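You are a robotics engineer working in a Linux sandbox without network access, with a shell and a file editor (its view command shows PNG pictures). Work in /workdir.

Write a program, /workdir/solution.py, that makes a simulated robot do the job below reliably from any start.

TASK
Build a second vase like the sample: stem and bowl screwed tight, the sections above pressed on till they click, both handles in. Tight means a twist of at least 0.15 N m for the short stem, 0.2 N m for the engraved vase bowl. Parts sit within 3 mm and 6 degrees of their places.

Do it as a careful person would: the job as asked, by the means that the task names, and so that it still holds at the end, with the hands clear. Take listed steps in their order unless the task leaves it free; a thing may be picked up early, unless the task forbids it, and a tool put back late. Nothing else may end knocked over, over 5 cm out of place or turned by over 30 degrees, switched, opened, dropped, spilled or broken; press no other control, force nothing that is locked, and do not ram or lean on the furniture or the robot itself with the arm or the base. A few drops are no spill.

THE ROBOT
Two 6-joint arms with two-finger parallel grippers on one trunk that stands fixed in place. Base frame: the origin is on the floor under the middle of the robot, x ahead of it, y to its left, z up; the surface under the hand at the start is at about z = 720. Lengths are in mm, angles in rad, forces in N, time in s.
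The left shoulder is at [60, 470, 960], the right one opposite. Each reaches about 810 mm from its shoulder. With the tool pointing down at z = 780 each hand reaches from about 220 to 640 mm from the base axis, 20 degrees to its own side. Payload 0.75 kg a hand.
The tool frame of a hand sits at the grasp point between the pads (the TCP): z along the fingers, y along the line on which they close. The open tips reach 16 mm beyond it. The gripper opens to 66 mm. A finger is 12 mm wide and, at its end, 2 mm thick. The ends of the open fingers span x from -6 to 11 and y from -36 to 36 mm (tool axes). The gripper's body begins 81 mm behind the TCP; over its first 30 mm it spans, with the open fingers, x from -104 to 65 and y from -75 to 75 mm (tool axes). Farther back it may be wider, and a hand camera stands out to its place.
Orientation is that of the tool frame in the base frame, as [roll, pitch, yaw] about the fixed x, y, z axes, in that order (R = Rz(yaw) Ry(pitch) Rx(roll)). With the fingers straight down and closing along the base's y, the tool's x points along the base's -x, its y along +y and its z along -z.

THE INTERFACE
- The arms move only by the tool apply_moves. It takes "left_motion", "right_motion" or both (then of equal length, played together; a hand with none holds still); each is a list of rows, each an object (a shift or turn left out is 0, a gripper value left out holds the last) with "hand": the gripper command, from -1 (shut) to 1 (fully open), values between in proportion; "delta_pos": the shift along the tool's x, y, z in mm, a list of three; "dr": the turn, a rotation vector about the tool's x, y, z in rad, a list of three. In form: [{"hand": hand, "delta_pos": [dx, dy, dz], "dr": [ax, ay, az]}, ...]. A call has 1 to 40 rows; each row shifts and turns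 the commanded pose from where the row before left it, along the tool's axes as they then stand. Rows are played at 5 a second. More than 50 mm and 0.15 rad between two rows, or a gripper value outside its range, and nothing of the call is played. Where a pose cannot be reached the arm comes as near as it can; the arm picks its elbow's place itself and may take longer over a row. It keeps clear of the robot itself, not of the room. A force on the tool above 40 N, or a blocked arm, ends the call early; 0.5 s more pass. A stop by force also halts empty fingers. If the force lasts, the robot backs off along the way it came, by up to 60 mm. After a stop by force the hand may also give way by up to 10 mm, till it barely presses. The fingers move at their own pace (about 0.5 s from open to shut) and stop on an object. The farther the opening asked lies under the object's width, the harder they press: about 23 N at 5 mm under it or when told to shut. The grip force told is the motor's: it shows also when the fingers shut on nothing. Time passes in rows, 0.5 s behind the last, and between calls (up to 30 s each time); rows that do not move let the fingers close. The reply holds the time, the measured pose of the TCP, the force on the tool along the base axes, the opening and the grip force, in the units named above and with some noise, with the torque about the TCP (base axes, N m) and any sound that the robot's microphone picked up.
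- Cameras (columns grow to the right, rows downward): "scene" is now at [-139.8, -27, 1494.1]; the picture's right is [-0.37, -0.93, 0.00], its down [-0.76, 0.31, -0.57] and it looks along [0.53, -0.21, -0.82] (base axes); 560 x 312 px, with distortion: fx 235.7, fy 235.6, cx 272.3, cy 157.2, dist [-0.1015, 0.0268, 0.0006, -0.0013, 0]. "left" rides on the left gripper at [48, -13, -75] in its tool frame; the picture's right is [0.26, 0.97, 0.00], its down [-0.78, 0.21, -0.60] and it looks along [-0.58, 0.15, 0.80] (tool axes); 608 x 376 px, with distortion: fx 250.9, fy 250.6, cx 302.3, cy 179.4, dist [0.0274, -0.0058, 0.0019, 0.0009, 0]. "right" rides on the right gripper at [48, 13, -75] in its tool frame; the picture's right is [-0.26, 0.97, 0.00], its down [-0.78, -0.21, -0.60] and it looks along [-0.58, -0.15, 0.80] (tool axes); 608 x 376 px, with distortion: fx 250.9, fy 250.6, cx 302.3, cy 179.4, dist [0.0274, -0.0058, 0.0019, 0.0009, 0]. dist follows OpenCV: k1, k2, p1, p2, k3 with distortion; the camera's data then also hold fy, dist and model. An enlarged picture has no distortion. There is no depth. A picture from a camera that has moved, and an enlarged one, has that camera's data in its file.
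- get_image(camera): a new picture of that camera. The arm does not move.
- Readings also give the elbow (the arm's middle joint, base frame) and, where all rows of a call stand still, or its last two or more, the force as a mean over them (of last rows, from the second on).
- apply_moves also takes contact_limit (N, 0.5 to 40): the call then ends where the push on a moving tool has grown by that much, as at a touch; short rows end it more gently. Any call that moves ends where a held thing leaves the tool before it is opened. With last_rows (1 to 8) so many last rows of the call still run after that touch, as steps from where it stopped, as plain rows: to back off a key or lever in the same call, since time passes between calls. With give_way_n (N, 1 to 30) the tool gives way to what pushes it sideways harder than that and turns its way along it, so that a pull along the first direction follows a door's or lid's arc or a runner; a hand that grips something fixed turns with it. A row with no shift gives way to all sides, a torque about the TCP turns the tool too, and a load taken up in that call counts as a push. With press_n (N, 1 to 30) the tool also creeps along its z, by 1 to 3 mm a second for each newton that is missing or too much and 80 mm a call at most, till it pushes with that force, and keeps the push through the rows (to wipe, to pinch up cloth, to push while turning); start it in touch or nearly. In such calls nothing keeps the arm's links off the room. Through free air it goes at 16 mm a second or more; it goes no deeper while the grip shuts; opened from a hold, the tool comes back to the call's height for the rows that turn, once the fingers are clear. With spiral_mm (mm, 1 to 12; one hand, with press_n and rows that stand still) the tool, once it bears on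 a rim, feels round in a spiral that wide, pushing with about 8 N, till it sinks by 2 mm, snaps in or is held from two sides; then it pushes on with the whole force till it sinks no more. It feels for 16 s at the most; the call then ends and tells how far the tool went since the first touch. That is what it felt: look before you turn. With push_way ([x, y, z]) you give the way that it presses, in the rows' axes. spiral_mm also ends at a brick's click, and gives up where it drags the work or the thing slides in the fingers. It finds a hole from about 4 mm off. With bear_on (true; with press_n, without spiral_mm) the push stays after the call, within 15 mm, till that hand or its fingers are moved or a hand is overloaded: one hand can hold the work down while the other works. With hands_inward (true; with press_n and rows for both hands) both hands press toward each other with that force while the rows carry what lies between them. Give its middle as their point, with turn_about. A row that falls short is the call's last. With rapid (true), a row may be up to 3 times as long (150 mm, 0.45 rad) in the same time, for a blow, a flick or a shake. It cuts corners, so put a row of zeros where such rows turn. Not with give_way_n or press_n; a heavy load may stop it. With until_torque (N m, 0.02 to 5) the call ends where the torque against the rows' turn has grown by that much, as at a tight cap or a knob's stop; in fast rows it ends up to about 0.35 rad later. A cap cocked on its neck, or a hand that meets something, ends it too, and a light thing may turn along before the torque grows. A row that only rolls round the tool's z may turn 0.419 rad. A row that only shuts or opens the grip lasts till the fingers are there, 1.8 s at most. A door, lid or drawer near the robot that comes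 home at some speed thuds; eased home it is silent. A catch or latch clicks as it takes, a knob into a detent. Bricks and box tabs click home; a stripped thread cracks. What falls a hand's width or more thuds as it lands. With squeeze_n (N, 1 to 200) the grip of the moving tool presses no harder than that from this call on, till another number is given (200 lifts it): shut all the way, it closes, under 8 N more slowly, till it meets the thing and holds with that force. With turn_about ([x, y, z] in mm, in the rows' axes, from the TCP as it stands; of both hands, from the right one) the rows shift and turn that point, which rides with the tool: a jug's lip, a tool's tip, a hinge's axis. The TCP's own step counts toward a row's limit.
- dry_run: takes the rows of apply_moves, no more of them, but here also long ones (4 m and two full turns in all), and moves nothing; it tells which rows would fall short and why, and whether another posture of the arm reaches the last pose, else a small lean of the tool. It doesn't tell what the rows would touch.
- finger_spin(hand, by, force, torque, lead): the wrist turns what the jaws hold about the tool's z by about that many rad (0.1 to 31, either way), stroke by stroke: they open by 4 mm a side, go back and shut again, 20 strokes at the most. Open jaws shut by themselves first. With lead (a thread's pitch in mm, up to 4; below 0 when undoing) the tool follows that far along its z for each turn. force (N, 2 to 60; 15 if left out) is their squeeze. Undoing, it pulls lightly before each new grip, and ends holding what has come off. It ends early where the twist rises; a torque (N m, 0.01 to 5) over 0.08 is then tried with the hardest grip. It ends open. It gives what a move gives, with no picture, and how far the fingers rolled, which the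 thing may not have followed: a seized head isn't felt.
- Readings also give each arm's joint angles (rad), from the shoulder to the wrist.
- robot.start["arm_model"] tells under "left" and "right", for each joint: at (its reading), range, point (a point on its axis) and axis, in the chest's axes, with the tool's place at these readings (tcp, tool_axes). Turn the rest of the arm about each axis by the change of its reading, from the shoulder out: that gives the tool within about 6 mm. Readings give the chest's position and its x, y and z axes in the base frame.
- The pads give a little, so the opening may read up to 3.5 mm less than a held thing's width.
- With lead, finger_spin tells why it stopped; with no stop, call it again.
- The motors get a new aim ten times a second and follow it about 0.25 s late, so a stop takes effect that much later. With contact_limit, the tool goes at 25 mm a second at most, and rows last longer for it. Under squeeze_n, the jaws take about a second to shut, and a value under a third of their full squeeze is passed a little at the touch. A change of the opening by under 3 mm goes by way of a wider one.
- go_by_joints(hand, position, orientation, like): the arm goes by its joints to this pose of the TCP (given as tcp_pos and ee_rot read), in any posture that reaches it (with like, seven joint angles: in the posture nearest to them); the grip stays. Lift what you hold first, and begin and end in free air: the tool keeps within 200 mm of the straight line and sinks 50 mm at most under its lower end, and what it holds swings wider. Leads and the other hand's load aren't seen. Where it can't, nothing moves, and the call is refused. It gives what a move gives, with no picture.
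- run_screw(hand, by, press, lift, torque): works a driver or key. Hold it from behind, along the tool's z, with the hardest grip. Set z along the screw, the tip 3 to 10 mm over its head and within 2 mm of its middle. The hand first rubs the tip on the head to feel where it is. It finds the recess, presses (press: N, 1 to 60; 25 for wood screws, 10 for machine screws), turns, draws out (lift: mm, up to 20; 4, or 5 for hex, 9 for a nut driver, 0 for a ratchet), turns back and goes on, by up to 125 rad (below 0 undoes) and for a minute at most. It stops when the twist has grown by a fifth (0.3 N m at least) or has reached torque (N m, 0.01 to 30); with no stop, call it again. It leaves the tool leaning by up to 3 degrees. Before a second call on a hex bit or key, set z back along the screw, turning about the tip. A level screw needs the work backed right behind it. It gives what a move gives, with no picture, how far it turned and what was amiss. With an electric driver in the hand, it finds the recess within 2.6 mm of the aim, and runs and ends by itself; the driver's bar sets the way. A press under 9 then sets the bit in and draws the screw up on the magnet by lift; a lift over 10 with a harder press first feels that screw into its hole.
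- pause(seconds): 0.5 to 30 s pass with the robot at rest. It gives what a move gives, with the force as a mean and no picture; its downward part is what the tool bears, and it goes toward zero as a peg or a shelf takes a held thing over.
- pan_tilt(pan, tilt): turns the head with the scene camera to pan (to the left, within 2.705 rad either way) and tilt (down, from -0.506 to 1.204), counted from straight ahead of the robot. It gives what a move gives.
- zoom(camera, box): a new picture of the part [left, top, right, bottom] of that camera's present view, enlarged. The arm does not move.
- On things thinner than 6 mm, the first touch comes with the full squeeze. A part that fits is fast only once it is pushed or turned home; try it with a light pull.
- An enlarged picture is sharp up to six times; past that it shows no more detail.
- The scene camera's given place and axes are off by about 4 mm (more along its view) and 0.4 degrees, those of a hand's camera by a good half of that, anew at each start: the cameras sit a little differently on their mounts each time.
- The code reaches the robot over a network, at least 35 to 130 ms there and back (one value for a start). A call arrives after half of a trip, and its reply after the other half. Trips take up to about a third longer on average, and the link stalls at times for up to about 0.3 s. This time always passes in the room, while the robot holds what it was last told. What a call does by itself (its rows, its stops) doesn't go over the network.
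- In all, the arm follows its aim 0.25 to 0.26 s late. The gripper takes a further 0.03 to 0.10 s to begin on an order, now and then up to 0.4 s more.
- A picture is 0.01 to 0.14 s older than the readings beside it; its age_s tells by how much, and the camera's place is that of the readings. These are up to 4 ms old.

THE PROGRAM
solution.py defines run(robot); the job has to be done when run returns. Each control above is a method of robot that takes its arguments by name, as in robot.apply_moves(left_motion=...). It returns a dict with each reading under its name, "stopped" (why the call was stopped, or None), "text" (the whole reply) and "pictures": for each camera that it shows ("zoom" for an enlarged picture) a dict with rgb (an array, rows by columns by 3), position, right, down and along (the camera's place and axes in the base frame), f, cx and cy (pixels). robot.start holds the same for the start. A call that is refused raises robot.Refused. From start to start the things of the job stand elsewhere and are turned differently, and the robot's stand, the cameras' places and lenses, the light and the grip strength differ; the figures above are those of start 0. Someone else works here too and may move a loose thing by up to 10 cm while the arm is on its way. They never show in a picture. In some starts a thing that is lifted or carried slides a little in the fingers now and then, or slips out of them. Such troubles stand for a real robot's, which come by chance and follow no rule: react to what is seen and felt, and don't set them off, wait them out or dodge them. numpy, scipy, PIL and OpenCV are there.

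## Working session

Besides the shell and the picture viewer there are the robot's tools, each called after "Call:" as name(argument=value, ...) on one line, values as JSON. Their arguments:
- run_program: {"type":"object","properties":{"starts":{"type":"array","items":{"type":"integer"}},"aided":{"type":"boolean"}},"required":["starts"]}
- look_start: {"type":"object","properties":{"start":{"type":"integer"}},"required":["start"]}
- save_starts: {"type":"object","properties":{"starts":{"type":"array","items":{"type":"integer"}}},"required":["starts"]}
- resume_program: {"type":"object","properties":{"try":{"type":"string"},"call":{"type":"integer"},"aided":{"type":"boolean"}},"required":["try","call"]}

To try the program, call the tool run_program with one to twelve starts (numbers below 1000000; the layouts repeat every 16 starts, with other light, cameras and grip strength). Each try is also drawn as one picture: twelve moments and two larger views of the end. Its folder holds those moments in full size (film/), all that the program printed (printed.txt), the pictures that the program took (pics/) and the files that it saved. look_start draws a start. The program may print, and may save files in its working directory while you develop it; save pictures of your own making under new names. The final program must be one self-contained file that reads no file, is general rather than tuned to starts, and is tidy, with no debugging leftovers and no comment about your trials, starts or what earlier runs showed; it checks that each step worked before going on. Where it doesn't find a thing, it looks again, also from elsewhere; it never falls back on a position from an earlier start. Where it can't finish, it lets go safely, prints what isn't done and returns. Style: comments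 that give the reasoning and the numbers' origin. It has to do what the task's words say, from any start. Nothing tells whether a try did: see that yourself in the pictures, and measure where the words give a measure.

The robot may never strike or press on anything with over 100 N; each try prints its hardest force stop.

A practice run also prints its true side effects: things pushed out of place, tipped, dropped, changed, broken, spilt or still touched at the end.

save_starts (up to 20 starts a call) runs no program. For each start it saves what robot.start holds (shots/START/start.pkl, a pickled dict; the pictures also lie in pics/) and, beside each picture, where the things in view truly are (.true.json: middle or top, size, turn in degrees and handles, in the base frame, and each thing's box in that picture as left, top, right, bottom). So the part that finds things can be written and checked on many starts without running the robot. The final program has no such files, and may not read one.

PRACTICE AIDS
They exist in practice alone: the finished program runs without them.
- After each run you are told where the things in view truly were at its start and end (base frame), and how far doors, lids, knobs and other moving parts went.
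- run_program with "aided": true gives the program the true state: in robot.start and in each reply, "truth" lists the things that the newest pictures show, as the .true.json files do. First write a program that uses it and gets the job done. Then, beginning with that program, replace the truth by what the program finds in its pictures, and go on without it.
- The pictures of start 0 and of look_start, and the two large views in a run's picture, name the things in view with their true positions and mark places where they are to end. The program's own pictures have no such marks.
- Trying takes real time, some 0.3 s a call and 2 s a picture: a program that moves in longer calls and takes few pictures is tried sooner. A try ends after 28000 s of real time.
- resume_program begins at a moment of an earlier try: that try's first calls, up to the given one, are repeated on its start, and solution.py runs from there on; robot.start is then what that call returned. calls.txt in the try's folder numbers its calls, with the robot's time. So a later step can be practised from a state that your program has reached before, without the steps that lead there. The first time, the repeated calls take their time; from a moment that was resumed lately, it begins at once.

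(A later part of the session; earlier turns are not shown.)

```bash
cd /workdir; cat src/f_cell.py; cat dev/wrap.py dev/drops.py dev/build.sh dev/resume.sh
```

```text
# ---------------------------------------------------------------- the cell

WALL = 1e5      # a post this wide is a straight wall


class Cell:
    """The robot with its cameras, and what is known of the things on the table."""

    def __init__(self, robot):
        self.robot, self.arms, self.heard = robot, {}, ''
        self.lenses = {name: View(picture) for name, picture in robot.start['pictures'].items()}
        self.greys = {}                 # the table's colour in each camera
        self.head_error = np.eye(4)     # takes the head camera's told pose to its true one
        self.things = {}                # name: Thing. The new vase is the foot with more and more pieces.
        self.missing = dict(KIT)        # name: pieces, of what has yet to be found
        self.outline = None             # the convex hull of the kit, once it has been surveyed
        self.vacated = []               # posts of parts that have been taken away: there is table
        self.random = np.random.default_rng(0)
        self.whim = 0.0                 # chance added to costs after a failure, so that another way is tried
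        for hand in ('left', 'right'):
            self.arms[hand] = Arm(self, hand)
        self.left, self.right = self.arms.values()

    def call(self, name, **options):
        reply = getattr(self.robot, name)(**options)
        if 'left_tcp_pos' in reply:
            for arm in self.arms.values():
                arm.take(reply)
        self.heard += ''.join(line for line in reply['text'].splitlines() if 'heard' in line)
        return reply

    def look(self, camera, at=None, span=30.0):
        """A picture; with `at`, enlarged so that it reaches about `span` mm above and below that point."""
        lens, arm = self.lenses[camera], self.arms.get(camera)
        if arm is not None:
            lens.pose = arm.tool @ arm.mount
        if at is None:
            picture = self.call('get_image', camera=camera)['pictures'][camera]
        else:
            half = np.clip(span * lens.scale(at) / lens.size[1], 1 / 12, 1 / 2) * lens.size
            middle = np.clip(lens.project(at), half, lens.size - half)
            corners = [int(round(v)) for v in (*(middle - half), *(middle + half))]
            picture = self.call('zoom', camera=camera, box=corners)['pictures']['zoom']
        if camera not in self.greys:    # each camera's first picture shows mostly table at its top
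            self.greys[camera] = np.median(np.float32(picture['rgb'])[:120].reshape(-1, 3), axis=0)
        view = View(picture, None, self.greys[camera])
        view.pose = lens.pose = self.head_error @ view.pose if arm is None else lens.pose
        if arm is not None:
            view.fingers = [Body(fingers(arm.gap), inverse(arm.mount))]
        return view

    # -- what stands where

    @property
    def vase(self):
        return self.things['foot']

    def piece(self, name):
        """A section's pose in the vase's frame; None if it isn't on yet."""
        return next((place for shape, place in self.vase.pieces if shape is SHAPES[name]), None)

    def empty(self, name):
        """The places for handles in the block or on the vase that have none."""
        if name == 'foot' and self.piece('shoulder') is None:
            return []
        places = [self.piece('shoulder') @ socket for socket in SOCKETS] if name == 'foot' else [place for _, place in KIT[name][1:]]
        taken = [place for shape, place in self.things[name].pieces if shape is HANDLE]
        return [place for place in places if all(norm((place - other)[:3, 3]) > 20 for other in taken)]

    def standing(self, *but):
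        return [thing for name, thing in self.things.items()
                if name not in but and all(thing is not arm.held for arm in self.arms.values())]

    def scenery(self, *but):
        return [body for thing in self.standing(*but) for body in thing.bodies(drawn=False)]

    def posts(self, *but):
        """What the arms keep clear of: the things, the robot's plate, and the unknown tools behind the kit.

        The posts of sign and block are too wide by 5 to 8 mm, which is used up when a step has failed before.
        """
        back = max((thing.place[0] for thing in self.things.values()), default=WALL) + 170
        if any(self.things[name].perched for name in but if name in self.things and self.things[name] in self.standing()):
            but += ('foot',)
        return [(PLATE_EDGE - WALL, 0, WALL, PLATE_TOP), (back + WALL, 0, WALL, TABLE + 150)] + [
            (x, y, radius - min(12 * self.whim, 8) * (thing.shape in (SIGN, BLOCK) and top < TABLE + 40), top)
            for thing in self.standing(*but) for x, y, radius, top in thing.posts()]

    @property
    def floor(self):
        """Hands stay above low clutter, and above anything that has not been found."""
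        return TABLE + max([30] + [place[2, 3] + shape.height for pieces in self.missing.values() for shape, place in pieces])

    @property
    def complete(self):
        return set(self.missing) <= {'sign'}

    def among_kit(self, P):
        return (self.outline.equations @ [*P[:2], 1] < 0).all()

    def searched(self, P):
        """Whether a place is in reach, and not farther behind the kit than a thing is moved or rolls."""
        back = WALL if self.outline is None else self.outline.max_bound[0] + 110
        return PLATE_EDGE < P[0] < back and min(norm((P - arm.chain.shoulder)[:2]) for arm in self.arms.values()) < 780

    def miss(self, thing):
        """Notes that a thing has to be found again."""
        for name in [name for name, other in self.things.items() if other is thing]:
            self.missing[name] = self.things.pop(name).pieces

    # -- going places

    def nearer(self, P):
        return min(self.arms.values(), key=lambda arm: norm(P - arm.chain.shoulder))

    def park(self, arm):
        """Takes the arm up and to its own side, out of the head's view of the table."""
        side = np.sign(arm.chain.shoulder[1])
        q = arm.reach(facing([280, 500 * side, 1080], 0.13 * side, 0.1))
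        return np.abs(q - arm.q).max() < 0.05 or arm.travel(q, self.posts())

    def go(self, arm, T, then=(), **options):
        """Takes the tool to the pose T. The other arm gives way if it stands there or at the poses that follow."""
        postures = arm.reach([T, *then])
        busy = postures if arm.held is None else np.vstack([postures, arm.between(arm.q, postures[0])])     # loads make no detours
        if arm.apart(busy, arm.other.q).min() < 10 or not arm.travel(postures[0], self.posts(), **options):
            if not (self.park(arm.other) and arm.travel(postures[0], self.posts(), **options)):
                raise Trouble(f'the {arm.hand} arm finds no way')

    def visit(self, arm, targets, turn=None, lean=None, screens=(), eyes=()):
        """Takes the hand to where its camera sees the most of some points on the table. False if there is no such place.

        screens: bodies that may hide the points. eyes: earlier places of the camera, from which this one has to differ.
        """
        choices, posts, screens = [], self.posts(), [Body(PLATE, np.eye(4)), *screens]
        for _ in range(90 + 100 * len(eyes)):
            P = self.random.choice(targets) + self.random.normal(0, 90, 3)
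            P[2] = self.floor + self.random.uniform(100, 190)
            T = facing(P, heading(P - arm.chain.shoulder), self.random.uniform(-0.2, 0.7) if lean is None else lean,
                       self.random.uniform(-2.5, 2.5) if turn is None else turn)
            eye = apply(T, arm.mount[:3, 3])
            seen = unit(targets - eye) @ T[:3, :3] @ unit(vec(-0.4, 0, 0.9)) > 0.92
            if seen.any() and all(norm(swing(eye - targets[0], other - targets[0])) > 0.6 for other in eyes):
                q = arm.postures(T)
                if q[2] < 2.4 and arm.clearance(q, posts) > 45:
                    choices.append((np.sum((seen & ~hidden(targets, eye, screens)) / np.linalg.norm(targets - eye, axis=1)), q))
        choices.sort(key=lambda choice: -choice[0])
        return any(worth > 0 and arm.travel(q, posts, opening=OPEN) for worth, q in choices[:3])

    def watch(self, arm, P, busy):
        """Puts the arm's camera where it sees P from the side, clear of the other arm's postures `busy`."""
        posts, scenery = self.posts(), self.scenery('foot') + [Body(PLATE, np.eye(4))]
        ray = unit(vec(-0.42, 0.1 * np.sign(arm.chain.shoulder[1]), 0.9))     # passes between the open fingers
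        points = P + np.array([(x, y, z) for x, y in ((15, 0), (-15, 0), (0, 15), (0, -15)) for z in (-15, 0, 15)])

        def cost(q):
            if np.isnan(q[0]) or arm.room(q, posts, OPEN) < 15 or arm.apart(q, busy) < 25:
                return math.inf
            T = arm.tool_at(q)
            eye = apply(T, arm.mount[:3, 3])
            askew = norm(swing(P - eye, T[:3, :3] @ ray))
            return norm(P - eye) / 100 + 2 * abs(unit(eye - P)[2] - 0.15) + 4 * hidden(points, eye, scenery).mean() + 15 * askew ** 2

        choices = []
        for aside, slope, far in itertools.product((0, -0.2, 0.2, -0.4, 0.4), (0.15, 0.3, 0.45, 0.6), (240, 270, 300, 340, 390)):
            T = facing([0, 0, 0], heading(P - arm.chain.shoulder) + aside, math.pi / 2 - slope - 0.44)
            q = arm.postures(shifted(T, P - apply(T, arm.mount[:3, 3] + far * ray)))
            choices.append((cost(q) + 0.5 * abs(aside), q))
        choices.sort(key=lambda choice: choice[0])
        if choices[0][0] < math.inf and cost(arm.q) < choices[0][0] + 0.5:
            return True
        return any(price < math.inf and arm.apart(q, arm.other.q) > 10 and arm.travel(q, posts, opening=OPEN)
                   for price, q in choices[:6])

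    # -- finding things

    def overview(self):
        """Enlarged pictures from the head, of all the table that the arms can reach."""
        for arm in self.arms.values():
            self.park(arm)
        return [self.look('scene', vec(x, y, TABLE + 20), 150) for y in (380, 60, -260) for x in (330, 560)]

    def seek(self, views, near=None):
        """Looks for the missing things in some views; with `near`, in close-ups of that place."""
        allowed = self.searched if near is None else lambda P: norm((P - near)[:2]) < 60
        for name, thing in search(views, self.missing, self.standing(), allowed, self.outline is not None, near is not None).items():
            self.things[name] = thing
            del self.missing[name]

    def seek_on_top(self, views):
        """Looks for a lost part on the vase, or for a lost handle in a hole or socket."""
        for name in [name for name in self.missing if name in PARTS and {'foot', 'block'} <= set(self.things)]:
            places = [(owner, place) for owner in ('block', 'foot') for place in self.empty(owner)] if name == 'handle' else \
                [('foot', frame(UP * (SEATS[name] + 4)))] if ORDER.index(name) == len(self.vase.pieces) else []
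            for owner, place in places:
                thing, others = Thing(self.missing[name], self.things[owner].pose @ place), self.scenery()
                view = best_view(views, thing, others)
                slide_onto(view, thing, others, 5)
                if pin_down([view], thing, others) > enough(thing):
                    if name == 'handle':
                        self.things[owner].pieces.append((HANDLE, place))
                    else:
                        self.things[name] = thing
                    del self.missing[name]
                    break

    def confirm(self, name, views):
        """Fits a thing anew in the view that shows it best. If it is not there, it is missing from now on."""
        thing, others = self.things[name], self.scenery(name)
        if not (thing.fallen or thing.perched):
            thing.stand(TABLE)
        view = best_view(views, thing, others)
        slide_onto(view, thing, others, 9)
        if pin_down([view], thing, others) < 0.5 * enough(thing):
            self.miss(thing)
        return name in self.things

    def tour(self, views):
        """Looks for what is missing with the hands' cameras, first where the given views could not see."""
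        points = np.array([(x, y, TABLE + 10) for x in range(200, 760, 40) for y in range(-480, 680, 40)], float)
        points = points[[self.searched(P) for P in points]]
        seen = np.any([view.shows(points) & ~hidden(points, view.eye, self.scenery() + view.screens) for view in views], axis=0)
        middle = np.mean([thing.place for thing in self.things.values()] or points, axis=0)
        points = points[np.argsort(np.linalg.norm(points - middle, axis=1) - 400 * ~seen)]
        for _ in range(16):
            arm = self.nearer(points[0])
            near = np.linalg.norm(points - points[0], axis=1) < 70
            self.park(arm.other)
            if self.visit(arm, points[near]):
                view = self.look(arm.hand)
                self.seek([view])
                if self.complete:
                    return
                near = view.shows(points, 40) & (view.depth(points) < 330) & ~hidden(points, view.eye, self.scenery() + view.screens)
            points = points[1:][~near[1:]]
            if len(points) == 0:
                break
        raise Trouble('cannot find: ' + ', '.join(self.missing))

    def examine(self, name):
        """Finds a part anew from close by and from three sides, which show whether it stands or how it lies."""
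        thing, views = self.things[name], []
        arm = self.nearer(thing.middle)
        self.park(arm.other)
        for _ in range(3):
            if self.visit(arm, thing.middle[None], screens=self.scenery(name), eyes=[view.eye for view in views]):
                views.append(self.look(arm.hand, thing.middle, 75))
        if views:
            self.miss(thing)
            self.seek(views, thing.middle)

    def review(self):
        """Checks from the head that everything stands where it is thought to, and finds what doesn't."""
        views = self.overview()
        for name, thing in list(self.things.items()):
            others = self.scenery(name)
            if thing.fallen:
                self.miss(thing)
            elif exposure(best_view(views, thing, others), thing, others)[1] > 0.8:
                self.confirm(name, views)
        for find in (self.seek, self.seek_on_top, self.tour):
            lost = [name for name in self.missing if PARTS.get(name) in RESTS]
            find(views)
            for name in lost:
                if name in self.things and not self.things[name].perched:
                    self.examine(name)
            if self.complete:
                return
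        raise Trouble('cannot find: ' + ', '.join(self.missing))

    def survey(self):
        """Finds everything, and where the hands and their cameras truly are."""
        for arm in self.arms.values():
            arm.resync()
        self.call('pan_tilt', pan=0.05, tilt=0.9)
        self.lenses['scene'] = View(self.call('get_image', camera='scene')['pictures']['scene'])
< truncated lines 279-353 >
...uppress=True, linewidth=200)
NAMES={'vase foot':'foot','black foot bead':'bead','short stem':'stem','engraved vase bowl':'bowl','copper band':'band','lugged shoulder':'shoulder','copper collar':'collar','black neck':'neck','round knop':'knop','fluted mouth':'mouth','handle block':'block','sample vase':'sample','sample sign':'sign'}
STD = ('time_s', 'left_', 'right_', 'chest', 'head pan')
LOG, STATE, OUT, CUR = [], None, '.', [None]
class REPLIES:
    def append(x):
        if OUT == '.':
            with open('replay.stream', 'ab') as f: pickle.dump(x, f)
def log(*a):
    j = CUR[0]; LOG.append('%4d %4.0f ' % (j.ncalls, j.now) + ' '.join(str(x) for x in a))
def extra(r): return ' | '.join(l for l in r['text'].split('\n') if not l.startswith(STD) and 'joints allow' not in l)
def _registry(robot):
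    reg = {'robot': robot}
    reg.update({'class ' + k: v for k, v in globals().items() if isinstance(v, type) and v.__module__ == Arm.__module__})
    reg.update({'shape ' + k: v for k, v in SHAPES.items()})
    reg.update({'const ' + k: v for k, v in globals().items() if isinstance(v, Shape)})
    return reg
def freeze(job):
    ids = {id(v): k for k, v in _registry(job.robot).items()}
    class P(pickle.Pickler):
        def persistent_id(s, o):
            if isinstance(o, np.ndarray) and o.size > 100000: return 'blank %s' % ' '.join(map(str, o.shape))
            return ids.get(id(o))
    f = io.BytesIO(); P(f).dump(job)
    return base64.b64encode(zlib.compress(f.getvalue())).decode()
def thaw(robot, state):
    reg = _registry(robot)
    class U(pickle.Unpickler):
        def persistent_load(s, k): return np.zeros([int(x) for x in k.split()[1:]], np.float32) if k.startswith('blank') else reg[k]
    job = U(io.BytesIO(zlib.decompress(base64.b64decode(state)))).load()
    if not hasattr(job, 'outline'):
        job.outline = ConvexHull([p[:2] for p in job.vacated] + [t.place[:2] for t in job.things.values()]) if job.step else None
    for a in job.arms.values(): a.__dict__.setdefault('shut', False); a.__dict__.setdefault('force', np.zeros(3))
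    return job
def overlay(view, bodies, text):
    im = np.ascontiguousarray(np.clip(view.rgb, 0, 255).astype(np.uint8)[:, :, ::-1])
    for b in bodies:
        if b.drawn:
            o = Outline(view, b, bodies, 7)
            for p, k in zip(o.uv, o.rim): cv2.circle(im, tuple(int(x) for x in p * 16), 14, (0, 255, 0) if k else (255, 0, 255), -1, cv2.LINE_AA, 4)
    if view.pose[2, 1] > 0: im = np.ascontiguousarray(im[::-1, ::-1])
    cv2.putText(im, text, (3, 14), 0, 0.5, (0, 255, 255), 1)
    return im
_fit = fit
def fit(views, bodies, reaches):
    counts = _fit(views, bodies, reaches); who = sys._getframe(1).f_code.co_name; j = CUR[0]
    if who in ('pin_down', 'track'): who = sys._getframe(2).f_code.co_name
    if j is not None and who not in ('candidates', 'lug_error'):
        j.counts = counts; j.fitted = (views, bodies)
        if OUT != '.':
            for view, _ in views[:2]:
                name = '%04d_%s' % (getattr(view, 'index', 0), who)
                cv2.imwrite('%s/%s.jpg' % (OUT, name), overlay(view, bodies, name + ' %.2f' % share(counts)))
    return counts
_pin_down = pin_down
def pin_down(view, thing, others):
    match = _pin_down(view, thing, others); len(view) > 1 and CUR[0] and CUR[0].__dict__.setdefault('joint', []).append((match, thing.pose[2, 2])); CUR[0] and setattr(CUR[0], 'match', match)
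    if sys._getframe(2).f_code.co_name == 'draw_handle': log('      block match %.2f' % match, 'z %.0f' % (thing.place[2] - TABLE))
    return match
_track = track
def track(view, bodies, P, reach):
    match, motion = _track(view, bodies, P, reach)
    if sys._getframe(1).f_code.co_name == 'disagreement': log('      track %.2f' % match, apply(motion, P) - P, np.degrees(rotvec(motion[:3, :3])).round(1))
    return match, motion
class DArm(Arm):
    def take(s, reply):
        Arm.take(s, reply); s.force = np.array(reply[s.hand + '_wrist_force'])
    def settle(s, T, point=(0, 0, 0), within=0.6):
        n = s.cell.ncalls; r = Arm.settle(s, T, point, within); e = apply(T, point) - apply(s.tool, point)
        log('      settle', s.cell.ncalls - n, 'calls', e, np.degrees(difference(T, s.tool)[3:]).round(1), 'elbow %.2f' % s.q[2]); return r
    def lower(s, by, stride, **k):
        T = s.tool
        try: Arm.lower(s, by, stride, **k)
        finally: log('      lower %.1f' % by, s.tool[:3, 3] - T[:3, 3] + UP * by, 'F', s.force)
    def close_on(s, thing, width, squeeze=FULL):
        try: Arm.close_on(s, thing, width, squeeze)
        finally: log('      close gap', s.gap, 'of', width, 'hold', s.hold[:3, 3] if s.held else None)
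    def skim(s, goal, posts):
        path = Arm.skim(s, goal, posts)
        if path is None: log('      skim none')
        else:
            z = (s.tool_at(path) @ s.hold)[:, 2, 3] - TABLE; log('      skim', len(path), 'load height %.0f max %.0f end %.0f' % (z[0], z.max(), z[-1]))
        return path
    def press(s, force, rows=2):
        z = s.tool[:3, 3]; Arm.press(s, force, rows)
        if force: log('      press', force, s.tool[:3, 3] - z, 'F', s.force)
    def orbit(s, angle, sink=0.):
        z = s.tool[:3, 3]; Arm.orbit(s, angle, sink); log('      orbit %.1f' % angle, s.tool[:3, 3] - z, 'F', s.force, 'tz', s.torque[2], 'gap', s.gap)
    def touch_down(s):
        z = s.tool[:3, 3]; Arm.touch_down(s); log('      touch', s.tool[:3, 3] - z, 'F', s.force)
    def learn(s):
        Arm.learn(s); res = [difference(seen, s.tool_at(q) @ s.mount) for q, seen, _ in s.sightings]
        log('   learn', s.hand, len(res), 'offs', np.degrees(s.offsets).round(1), 'base', s.base.round(1), 'res', np.array([norm(r[:3]) for r in res]).round(1))
class DJob(Job):
    def __init__(s, robot):
        s.ncalls, s.now, s.true, s.step = 0, 0., {}, 0; CUR[0] = s; s.note(robot.start.get('truth'))
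        Job.__init__(s, robot)
        for arm in s.arms.values(): arm.__class__ = DArm
    def __getstate__(s): return {k: v for k, v in s.__dict__.items() if k not in ('fitted',)}
    def note(s, truth):
        for t in truth or []: s.true[NAMES.get(t['name'], t['name'])] = t
    def call(s, name, **kw):
        s.ncalls += 1
        try: r = Job.call(s, name, **kw)
        except s.robot.Refused as e:
            REPLIES.append((s.ncalls, name, str(e))); log('#', name, 'REFUSED', e); raise
        s.note(r.get('truth')); s.now = r.get('time_s', s.now)
        if OUT == '.':
            REPLIES.append((s.ncalls, name, {**r, 'pictures': {k: {**p, 'rgb': cv2.imencode('.png', np.asarray(p['rgb']), [cv2.IMWRITE_PNG_COMPRESSION, 1])[1]} for k, p in r.get('pictures', {}).items() if name in ('zoom', 'get_image')}}))
        if 'left_tcp_pos' in r and extra(r): log('#', name, extra(r)[:300])
        return r
    def look(s, camera, at=None, span=30.):
        v = Job.look(s, camera, at, span); v.index = s.ncalls
        return v
    def err(s, name):
        t = s.true.get(name)
        return (s.things[name].place[:2] - t['centre'][:2]).round(1) if t and name in s.things else ''
    def confirm(s, name, views):
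        P = s.things[name].place; ok = Job.confirm(s, name, views)
        log('   confirm', name, ok, 'match %.2f' % s.match, 'moved', (s.things[name].place - P).round(1) if ok else '', 'err', s.err(name)); return ok
    def seek_on_top(s, views):
        before = set(s.missing); Job.seek_on_top(s, views); log('   on top', before - set(s.missing), 'match %.2f' % getattr(s, 'match', 0))
    def disagreement(s, taker, error, reach):
        e = Job.disagreement(s, taker, error, reach); P = taker.other.held.middle
        log('      disagree', apply(e, P) - P, np.degrees(rotvec(e[:3, :3])).round(1), 'change', apply(e, P) - apply(error, P), 'last %.2f' % share(s.counts), s.counts[-1]); return e
    def seek(s, views, near=None):
        before = set(s.missing); s.joint = []; Job.seek(s, views, near)
        if s.joint: log('   joint', len(views), 'views', ' '.join('%.2f@%.0f' % (m, math.degrees(math.acos(min(c, 1)))) for m, c in sorted(s.joint)[::-1][:7]))
        if before: log('   seek found', [(n, s.things[n].middle.round().tolist(), 'tilt %.0f' % math.degrees(math.acos(min(s.things[n].pose[2, 2], 1)))) if len(before) < 5 else n for n in before - set(s.missing)], 'missing', list(s.missing))
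    def examine(s, name):
        log('  examine', name, {k: v for k, v in s.true.get(name, {}).items() if k in ('centre', 'tilt', 'yaw')}); Job.examine(s, name)
    def lug_error(s):
        e = Job.lug_error(s); log('   lug error %.2f' % e); return e
    def meeting(s, name, giver, *a):
        r = Job.meeting(s, name, giver, *a)
        if giver.held is not None: log('   meeting cost %.1f' % r[0], r[1] is not None and r[1][:3, 3], r[1] is not None and r[1][:3, 2])
        return r
    def hand_over(s, name):
        log('  hand_over', name, 'from', s.holder(name).hand); Job.hand_over(s, name)
    def survey(s):
        Job.survey(s); log('   errors', ' '.join('%s %s' % (n, s.err(n)) for n in s.things), 'head', difference(s.head_error @ s.lenses['scene'].pose, s.lenses['scene'].pose)[:3])
    def choose_site(s):
        site = Job.choose_site(s); log('   site', site, 'from', s.vase.place); return site
    def seize(s, name, grasp, *a):
        log('  take', name, grasp.arm.hand, 'lean %.2f cost %.1f' % (-math.asin(grasp.tool[2, 0]), grasp.cost)); Job.seize(s, name, grasp, *a)
    def put(s, name, goals):
        Job.put(s, name, goals); log('  put', name, s.things[name].place)
    def regard(s, arm):
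        H = arm.hold; Job.regard(s, arm); d = difference(arm.hold, H); log('      regard %.2f' % share(s.counts), d[:3], np.degrees(d[3:]).round(1))
    def watch(s, arm, P, busy):
        q = arm.q; ok = Job.watch(s, arm, P, busy); eye = apply(arm.tool, arm.mount[:3, 3])
        log('   watch', arm.hand, ok, 'moved' if norm(q - arm.q) > 0.02 else 'stays', 'far %.0f slope %.2f' % (norm(eye - P), unit(eye - P)[2])); return ok
    def observe(s, arm, joint, first=False):
        V, H, n = s.vase.pose, arm.hold, len(s.vase.pieces); pose = None
        try: pose = Job.observe(s, arm, joint, first)
        finally:
            c = s.counts; side = s.fitted[0][-1][0]; d = (side.pose @ inverse(arm.other.tool @ arm.other.mount)); P = apply(V, joint)
            txt = 'vase %d:%.2f' % (c[:n, 0].sum(), share(c[:n])) + ' top %d:%.2f' % (c[n - 1, 0], share(c[n - 1])) + ' fing %.2f' % share(c[n])
            if arm.held is not None: txt += ' part %d:%.2f slid %s' % (c[n + 1, 0], share(c[n + 1]), (arm.hold - H)[:3, 3].round(1))
            txt += ' vase %s cam %s' % ((apply(s.vase.pose, joint) - P).round(1), (apply(d, P) - P).round(1))
            if pose is not None:
                rel = inverse(s.vase.pose) @ pose; lat = s.vase.pose[:3, :3] @ ((rel[:3, 3] - joint) * [1, 1, 0])
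                txt += ' rel %s z %.1f tilt %.1f' % (lat[:2], rel[2, 3], math.degrees(norm(swing(rel[:3, 2], UP))))
            log('    observe', 'first' * first, txt)
        return pose
    def recover(s, keep):
        log(' RECOVER')
        try: Job.recover(s, keep)
        finally:
            for n in s.missing: log('   truth of missing', n, {k: v for k, v in s.true.get(n, {}).items() if k != 'box'})
    def persist(s, step, *args):
        def logged(*a):
            try: return step(*a)
            except (Trouble, s.robot.Refused) as t:
                log(' TROUBLE', t, ' < '.join(f.name for f in traceback.extract_tb(t.__traceback__)[::-1][:6])); print(s.ncalls, step.__name__, args, end=' '); raise
        Job.persist(s, logged, *args)
def run(robot):
    t0 = time.time(); job = CUR[0] = DJob(robot) if STATE is None else thaw(robot, STATE); states = {}
    start = {k: v for k, v in robot.start.items()}
    try:
        steps = job.steps()
        for k in range(job.step, min(len(steps), LAST)):
            job.step = k; states[k] = (job.ncalls, freeze(job)); log('STEP', k, steps[k][0], 'real %.0f' % (time.time() - t0))
            try: job.persist(*steps[k][1:])
            except Trouble:
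                job.give_up(); print('Not done: ' + '; '.join(what for what, *_ in steps[k:])); return
        job.step = k + 1; states[k + 1] = (job.ncalls, freeze(job))
        print('The vase is built.' if LAST >= len(steps) else 'stopped')
    except Exception:
        print(traceback.format_exc()[-900:])
    finally:
        log('END real %.0f cpu %.0f' % (time.time() - t0, time.process_time())); print(LOG[-1])
        open(OUT + '/log.txt', 'w').write('\n'.join(LOG) + '\n')
        if OUT == '.': pickle.dump(dict(start=start, states=states), open('replay.pkl', 'wb'))
LAST = 99

# ---- practice only: lets parts fall on purpose
DROPS = {324.3: ['stem', 'band', 'knop'], 366.8: ['bowl', 'collar', 'handle'], 456.7: ['shoulder', 'neck', 'mouth'],
         448.5: ['stem', 'shoulder', 'handle'], 355.5: ['neck', 'knop', 'mouth'], 401.2: ['band', 'collar', 'handle']}
_insert = Job.insert
def _dropping(s, arm, *a, **k):
    name = next(n for n in s.things if s.things[n] is arm.held)
    if not hasattr(s, 'drops'): s.drops = list(DROPS.get(s.robot.start['left_tcp_pos'][0], []))
    if name in s.drops:
        s.drops.remove(name); best = (math.inf, None); rng = np.random.default_rng(s.ncalls); thing = arm.held
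        for _ in range(600):
            P = thing.middle + (s.vase.place - thing.place) * rng.uniform(0, 0.7) + rng.normal(0, 30, 3); P[2] = TABLE + thing.shape.bound + 14
            R = rot(unit(rng.normal(0, 1, 3) * [1, 1, 0]) * rng.uniform(0.9, 1.2)) @ thing.pose[:3, :3]
            T = frame(P, R) @ frame(-UP * thing.shape.height / 2) @ inverse(arm.hold); q = arm.postures(T)
            if np.isfinite(q).all() and P[0] > 280 and arm.room(q, s.posts(), low=True) > 15:
                cost = np.abs(q - arm.q).sum() / 3 - min(distance(np.r_[P[:2], TABLE, 0], s.posts()), 80) / 30
                if cost < best[0]: best = (cost, T)
        if best[1] is not None:
            s.go(arm, best[1]); log(' DROP', name, thing.middle.round(), thing.pose[:3, 2]); arm.let_go(OPEN); s.miss(thing)
            s.call('pause', seconds=2)
            raise Trouble('dropped on purpose')
        log(' NO DROP', name)
    return _insert(s, arm, *a, **k)
Job.insert = _dropping
#!/bin/bash
# build.sh [extra files]: concatenates the sources and the given files into solution.py
cd /workdir; cat src/[a-z]_*.py "$@" > solution.py; python3 -m py_compile solution.py && wc -l solution.py
#!/bin/bash
# resume.sh RUN STEP [LAST]: builds solution.py to go on from that step of that run, and tells the call
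cd /workdir; python3 - "$@" <<'P'
import pickle,sys,glob
run=glob.glob('runs/%s*'%sys.argv[1])[0]; n,state=pickle.load(open(run+'/replay.pkl','rb'))['states'][int(sys.argv[2])]
open('dev/_state.py','w').write('STATE = %r\nLAST = %s\n'%(state,sys.argv[3] if len(sys.argv)>3 else 99)); print(run,'call',n)
P
dev/build.sh dev/wrap.py dev/_state.py
```

```bash
cd /workdir; for r in runs/032_start*; do echo "== $r"; grep -h "TROUBLE" $r/log.txt | cut -c1-150; done
```

```text
== runs/032_start0
 117  281  TROUBLE dropped on purpose _dropping < add < logged
 205  462  TROUBLE something is in the way of the left hand lower < lower < insert < _dropping < add < logged
 443  921  TROUBLE dropped on purpose _dropping < add < logged
 701 1780  TROUBLE the pictures do not show the vase and its part where they should be observe < observe < insert < _dropping < add < logged
 707 1787  TROUBLE the pictures do not show the vase and its part where they should be observe < observe < insert < _dropping < add < logged
== runs/032_start12
  62  171  TROUBLE the bead is not where it was seize < seize < take < fetch < add < logged
 456  841  TROUBLE dropped on purpose _dropping < add < logged
 501  952  TROUBLE the fingers stopped at 35 mm instead of 23 close_on < close_on < hand_over < hand_over < retrieve < fetch
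 520  998  TROUBLE the fingers stopped at 35 mm instead of 23 close_on < close_on < hand_over < hand_over < retrieve < fetch
 558 1100  TROUBLE the fingers stopped at 37 mm instead of 23 close_on < close_on < hand_over < hand_over < retrieve < fetch
 578 1155  TROUBLE the fingers stopped at 36 mm instead of 23 close_on < close_on < hand_over < hand_over < retrieve < fetch
 618 1258  TROUBLE the fingers stopped at 35 mm instead of 23 close_on < close_on < hand_over < hand_over < retrieve < fetch
 684 1408  TROUBLE dropped on purpose _dropping < add < logged
 750 1549  TROUBLE dropped on purpose _dropping < add < logged
== runs/032_start3
 246  496  TROUBLE dropped on purpose _dropping < add < logged
== runs/032_start33
 529 1057  TROUBLE the hand does not come to rest over the collar seize < seize < take < fetch < add < logged
 547 1098  TROUBLE something is in the way of the left hand lower < lower < seize < seize < take < fetch
 569 1140  TROUBLE something is in the way of the left hand lower < lower < seize < seize < take < fetch
== runs/032_start36
  52  160  TROUBLE the right arm stopped: stopped in row 19 (right hand): the held thing left the tool; the commanded pose is now the measured one pla
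== runs/032_start38
 257  537  TROUBLE the right arm stopped: stopped in row 5 (right hand): the held thing left the tool; the commanded pose is now the measured one play
 484 1004  TROUBLE something is in the way of the left hand lower < lower < seize < seize < take < fetch
 572 1167  TROUBLE the knop is not where it was seize < seize < take < fetch < add < logged
 706 1454  TROUBLE something is in the way of the right hand lower < lower < insert < _dropping < add_handle < logged
 721 1474  TROUBLE something is in the way of the right hand lower < lower < insert < _dropping < add_handle < logged
== runs/032_start39
== runs/032_start41
== runs/032_start42
 648 1194  TROUBLE something is in the way of the right hand lower < lower < insert < _dropping < add_handle < logged
 666 1218  TROUBLE something is in the way of the right hand lower < lower < insert < _dropping < add_handle < logged
 698 1264  TROUBLE something is in the way of the right hand lower < lower < insert < _dropping < add_handle < logged
 715 1284  TROUBLE something is in the way of the right hand lower < lower < insert < _dropping < add_handle < logged
 740 1314  TROUBLE something is in the way of the right hand lower < lower < insert < _dropping < add_handle < logged
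 805 1405  TROUBLE something is in the way of the right hand lower < lower < insert < _dropping < add_handle < logged
 821 1424  TROUBLE something is in the way of the right hand lower < lower < insert < _dropping < add_handle < logged
 846 1454  TROUBLE something is in the way of the right hand lower < lower < insert < _dropping < add_handle < logged
 893 1522  TROUBLE something is in the way of the right hand lower < lower < insert < _dropping < add_handle < logged
== runs/032_start45
 402  818  TROUBLE the left arm stopped: stopped in row 35 (left hand): the held thing left the tool; the commanded pose is now the measured one play 
 592 1180  TROUBLE the left arm stopped: stopped in row 3 (left hand): the held thing left the tool; the commanded pose is now the measured one play <
 702 1411  TROUBLE something is in the way of the right hand lower < lower < insert < _dropping < add_handle < logged
 727 1442  TROUBLE something is in the way of the right hand lower < lower < insert < _dropping < add_handle < logged
 751 1470  TROUBLE something is in the way of the right hand lower < lower < insert < _dropping < add_handle < logged
 784 1516  TROUBLE something is in the way of the right hand lower < lower < insert < _dropping < add_handle < logged
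 834 1582  TROUBLE the part does not come to rest over its place insert < _dropping < add_handle < logged
 858 1611  TROUBLE something is in the way of the right hand lower < lower < insert < _dropping < add_handle < logged
 875 1632  TROUBLE something is in the way of the right hand lower < lower < insert < _dropping < add_handle < logged
 891 1651  TROUBLE something is in the way of the right hand lower < lower < insert < _dropping < add_handle < logged
 893 1654  TROUBLE the right arm cannot reach its place reach < go < come_over < insert < _dropping < add_handle
== runs/032_start46
== runs/032_start8
  52  160  TROUBLE something is in the way of the left hand lower < lower < seize < seize < take < move
 273  557  TROUBLE the bowl is not where it was seize < seize < take < fetch < add < logged
 458  917  TROUBLE dropped on purpose _dropping < add < logged
 695 1363  TROUBLE dropped on purpose _dropping < add_handle < logged
 738 1519  TROUBLE something is in the way of the right hand lower < lower < seize < seize < take < add_handle
 763 1626  TROUBLE something is in the way of the right hand lower < lower < seize < seize < take < add_handle
 793 1750  TROUBLE something is in the way of the right hand lower < lower < seize < seize < take < add_handle
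 819 1871  TROUBLE something is in the way of the right hand lower < lower < seize < seize < take < add_handle
 852 1988  TROUBLE something is in the way of the right hand lower < lower < seize < seize < take < add_handle
 899 2145  TROUBLE something is in the way of the left hand lower < lower < seize < seize < take < add_handle
 948 2312  TROUBLE something is in the way of the right hand lower < lower < seize < seize < take < add_handle
 980 2439  TROUBLE something is in the way of the right hand lower < lower < seize < seize < take < add_handle
```

```bash
cd /workdir; cat dev/t36.py; echo; cat dev/pic.py; sed -n 275,350p src/f_cell.py
```

```text
# t36.py RUN: the peg's believed place in the socket's frame during each lowering
import sys,os,io,contextlib
name=sys.argv[1]; sys.argv=['x',name,'13','15','own']
exec(open('/workdir/dev/replay.py').read().replace("if __name__=='__main__': go()",""))
if 13 not in D['states']: sys.exit()
overlay=lambda *a: np.zeros((4,4,3),np.uint8)
out=[]
_ins,_shift,_lower,_obs=Job.insert,Arm.shift,Arm.lower,Job.observe
cur={}
def peg(arm):
    j=arm.cell; T=inverse(j.vase.pose@cur['goal'])@arm.held.pose; return T[:3,3]
def ins(s,arm,goal,*a,**k):
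    cur['goal']=goal; cur['in']=True
    try: return _ins(s,arm,goal,*a,**k)
    finally: cur['in']=False
def low(s,by,stride,**k):
    if not cur.get('in'): return _lower(s,by,stride,**k)
    cur['tr']=[peg(s)]; ok=False; n=s.cell.ncalls
    try: _lower(s,by,stride,**k); ok=True
    finally:
        tr=np.array(cur.pop('tr')); 
        d=heading((s.cell.vase.pose@cur['goal'])[:3,0])-heading(s.chain.shoulder-s.cell.vase.place)
        out.append('%s %d %s dir %3.0f '%(name,n,'ok ' if ok else 'BAD',math.degrees(wrap(d)))+' '.join('(%5.2f %5.2f %4.1f)'%tuple(p) for p in tr[:5])+(' end (%5.2f %5.2f %4.1f)'%tuple(tr[-1])))
        cur['after']=ok
def sh(s,*a,**k):
    _shift(s,*a,**k)
    if 'tr' in cur: cur['tr'].append(peg(s))
def obs(s,arm,*a,**k):
    r=_obs(s,arm,*a,**k)
    if cur.pop('after',False): out[-1]+=' seen (%5.2f %5.2f %4.1f)'%tuple(peg(arm))
    return r
Job.insert,Arm.shift,Arm.lower,Job.observe=ins,sh,low,obs
if '_insert' in globals(): pass
with contextlib.redirect_stdout(io.StringIO()): go()
print('\n'.join(out))

# helpers to rebuild recorded views: exec this after setting sys.argv=['x',RUN,STEP]
exec(open('/workdir/dev/replay.py').read().replace("if __name__=='__main__': go()",""))
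n,state=D['states'][int(sys.argv[2])]; job=CUR[0]=thaw(Fake(n),state); OUT=os.environ.get('OV','/tmp/ov'); shutil.rmtree(OUT,ignore_errors=True); os.makedirs(OUT)
R={r[0]:r for r in D['replies']}
def view(k):
    r=R[k][2]; name,p=list(r['pictures'].items())[0]; p={**p,'rgb':cv2.imdecode(p['rgb'],1)}
    last=[x for x in D['replies'] if x[0]<=k and not isinstance(x[2],str) and 'left_tcp_pos' in x[2]][-1][2]
    cam='scene' if p['position'][2]>1400 else min(job.arms,key=lambda h:norm(np.array(last[h+'_tcp_pos'])-p['position']))
    v=View(p,None,job.greys[cam]); v.index=k
    if cam=='scene': v.pose=job.head_error@v.pose
    else:
        arm=job.arms[cam]; arm.take(last); v.pose=arm.tool@arm.mount; v.fingers=[Body(fingers(arm.gap),inverse(arm.mount))]
    return v
def tell(m,th): return '%.2f %s tilt %d head %d'%(m,th.middle.round().tolist(),round(math.degrees(math.acos(min(th.pose[2,2],1)))),round(math.degrees(heading(th.pose[:3,2]))))
        for arm in self.arms.values():
            arm.resync()
        self.call('pan_tilt', pan=0.05, tilt=0.9)
        self.lenses['scene'] = View(self.call('get_image', camera='scene')['pictures']['scene'])
        views = self.overview()
        self.seek(views)
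        if len(self.things) < 4:
            raise Trouble('the head does not see the kit')
        views += self.calibrate(views)
        self.seek(views)
        if not self.complete:
            self.tour(views)
        self.outline = ConvexHull([thing.place[:2] for thing in self.things.values()])

    # -- calibration

    def find_mount(self, arm, view):
        """The camera's place on the hand, from where it sees the open fingers."""
        view.pose, view.fingers = arm.first_mount, []
        # Here the world is the tool frame; the plate of the base frame lies far outside the picture.
        fit([(view, Mover(view.eye, 2.5, 0.003))], [Body(fingers(arm.gap), np.eye(4))], (5, 4, 3, 2, 1.5, 1, 0.7))
        arm.mount = arm.first_mount = view.pose
        view.pose, view.fingers = arm.tool @ arm.mount, [Body(fingers(arm.gap), inverse(arm.mount))]

    def resect(self, view, reaches):
        """Fits a camera's pose to the things. Returns its covariance, or None if too few edges agree."""
        camera = Mover(view.eye, 10, 0.05)
        counts = fit([(view, camera)], [body for thing in self.standing() for body in thing.bodies()], reaches)
        return camera.cov if share(counts) > 0.4 and counts[:, 1].sum() > 80 else None

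    def sight(self, arm, view):
        """Finds the hand camera's true pose in a view; the readings may be off by several degrees."""
        bodies, expected, best = [body for thing in self.standing() for body in thing.bodies()], view.pose, (-1, None)
        for roll in np.radians(np.arange(-8, 9, 2) if not arm.sightings else (-2, 0, 2)):
            view.pose = expected @ frame(R=rot([0, 0, roll]))
            shift, score = best_shift(view, bodies, bodies, 39 if len(arm.sightings) < 3 else 19)
            if score > best[0]:
                best = score, view.pose @ frame(R=rot([shift[1] / 280, -shift[0] / 280, 0]))
        view.pose = best[1]
        return self.resect(view, (10, 7, 5, 3, 2, 1.5))

    def calibrate(self, overview):
        """Sights the things from postures that differ in every joint, then fits things and cameras together."""
        places, shots = np.array([thing.place + 10 * UP for thing in self.standing('sign')]), []
        for arm in self.arms.values():
            for k, (turn, lean) in enumerate(((0, 0.1), (1.2, 0.0), (-1.2, 0.3), (0, 0.5), (0.6, -0.1), (-0.6, 0.1)) * 2):
                if len(arm.sightings) < 6 and self.visit(arm, places, turn, lean):
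                    view = self.look(arm.hand)
                    if not arm.sightings:
                        self.find_mount(arm, view)
                    cov = self.sight(arm, view)
                    if cov is not None:
                        shots.append((arm, arm.q, view))
                        arm.sightings.append((arm.q, view.pose, cov))
                        arm.learn()
            if len(arm.sightings) < 3:
                raise Trouble(f'the {arm.hand} camera does not recognise the kit')
            self.park(arm)
        head = Mover(overview[0].eye, 6, 0.01)
        movers = {thing: Mover(thing.middle, (8, 8, 0.01), (0, 0, 0.1)) for thing in self.standing()}
        fit([(view, head) for view in overview] + [(view, Mover(view.eye, 10, 0.05)) for _, _, view in shots],
            [body for thing, mover in movers.items() for body in thing.bodies(mover)], (3, 2, 1.2))
        # So far the head alone has told where the robot stands among the things; the arms' readings are as good.
        back = frame(-0.6 * (self.left.base + self.right.base) / 2 * [1, 1, 0])
        self.head_error = back @ head.motion
        for thing, mover in movers.items():
            thing.pose = back @ mover.motion @ thing.pose
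        for view in overview + [view for _, _, view in shots]:
            view.pose = back @ view.pose
        for arm in self.arms.values():
            refitted = [(q, view, self.resect(view, (1.2,))) for whose, q, view in shots if whose is arm]
            arm.sightings = [(q, view.pose, cov) for q, view, cov in refitted if cov is not None]
            arm.learn()
        return [view for _, _, view in shots]
```

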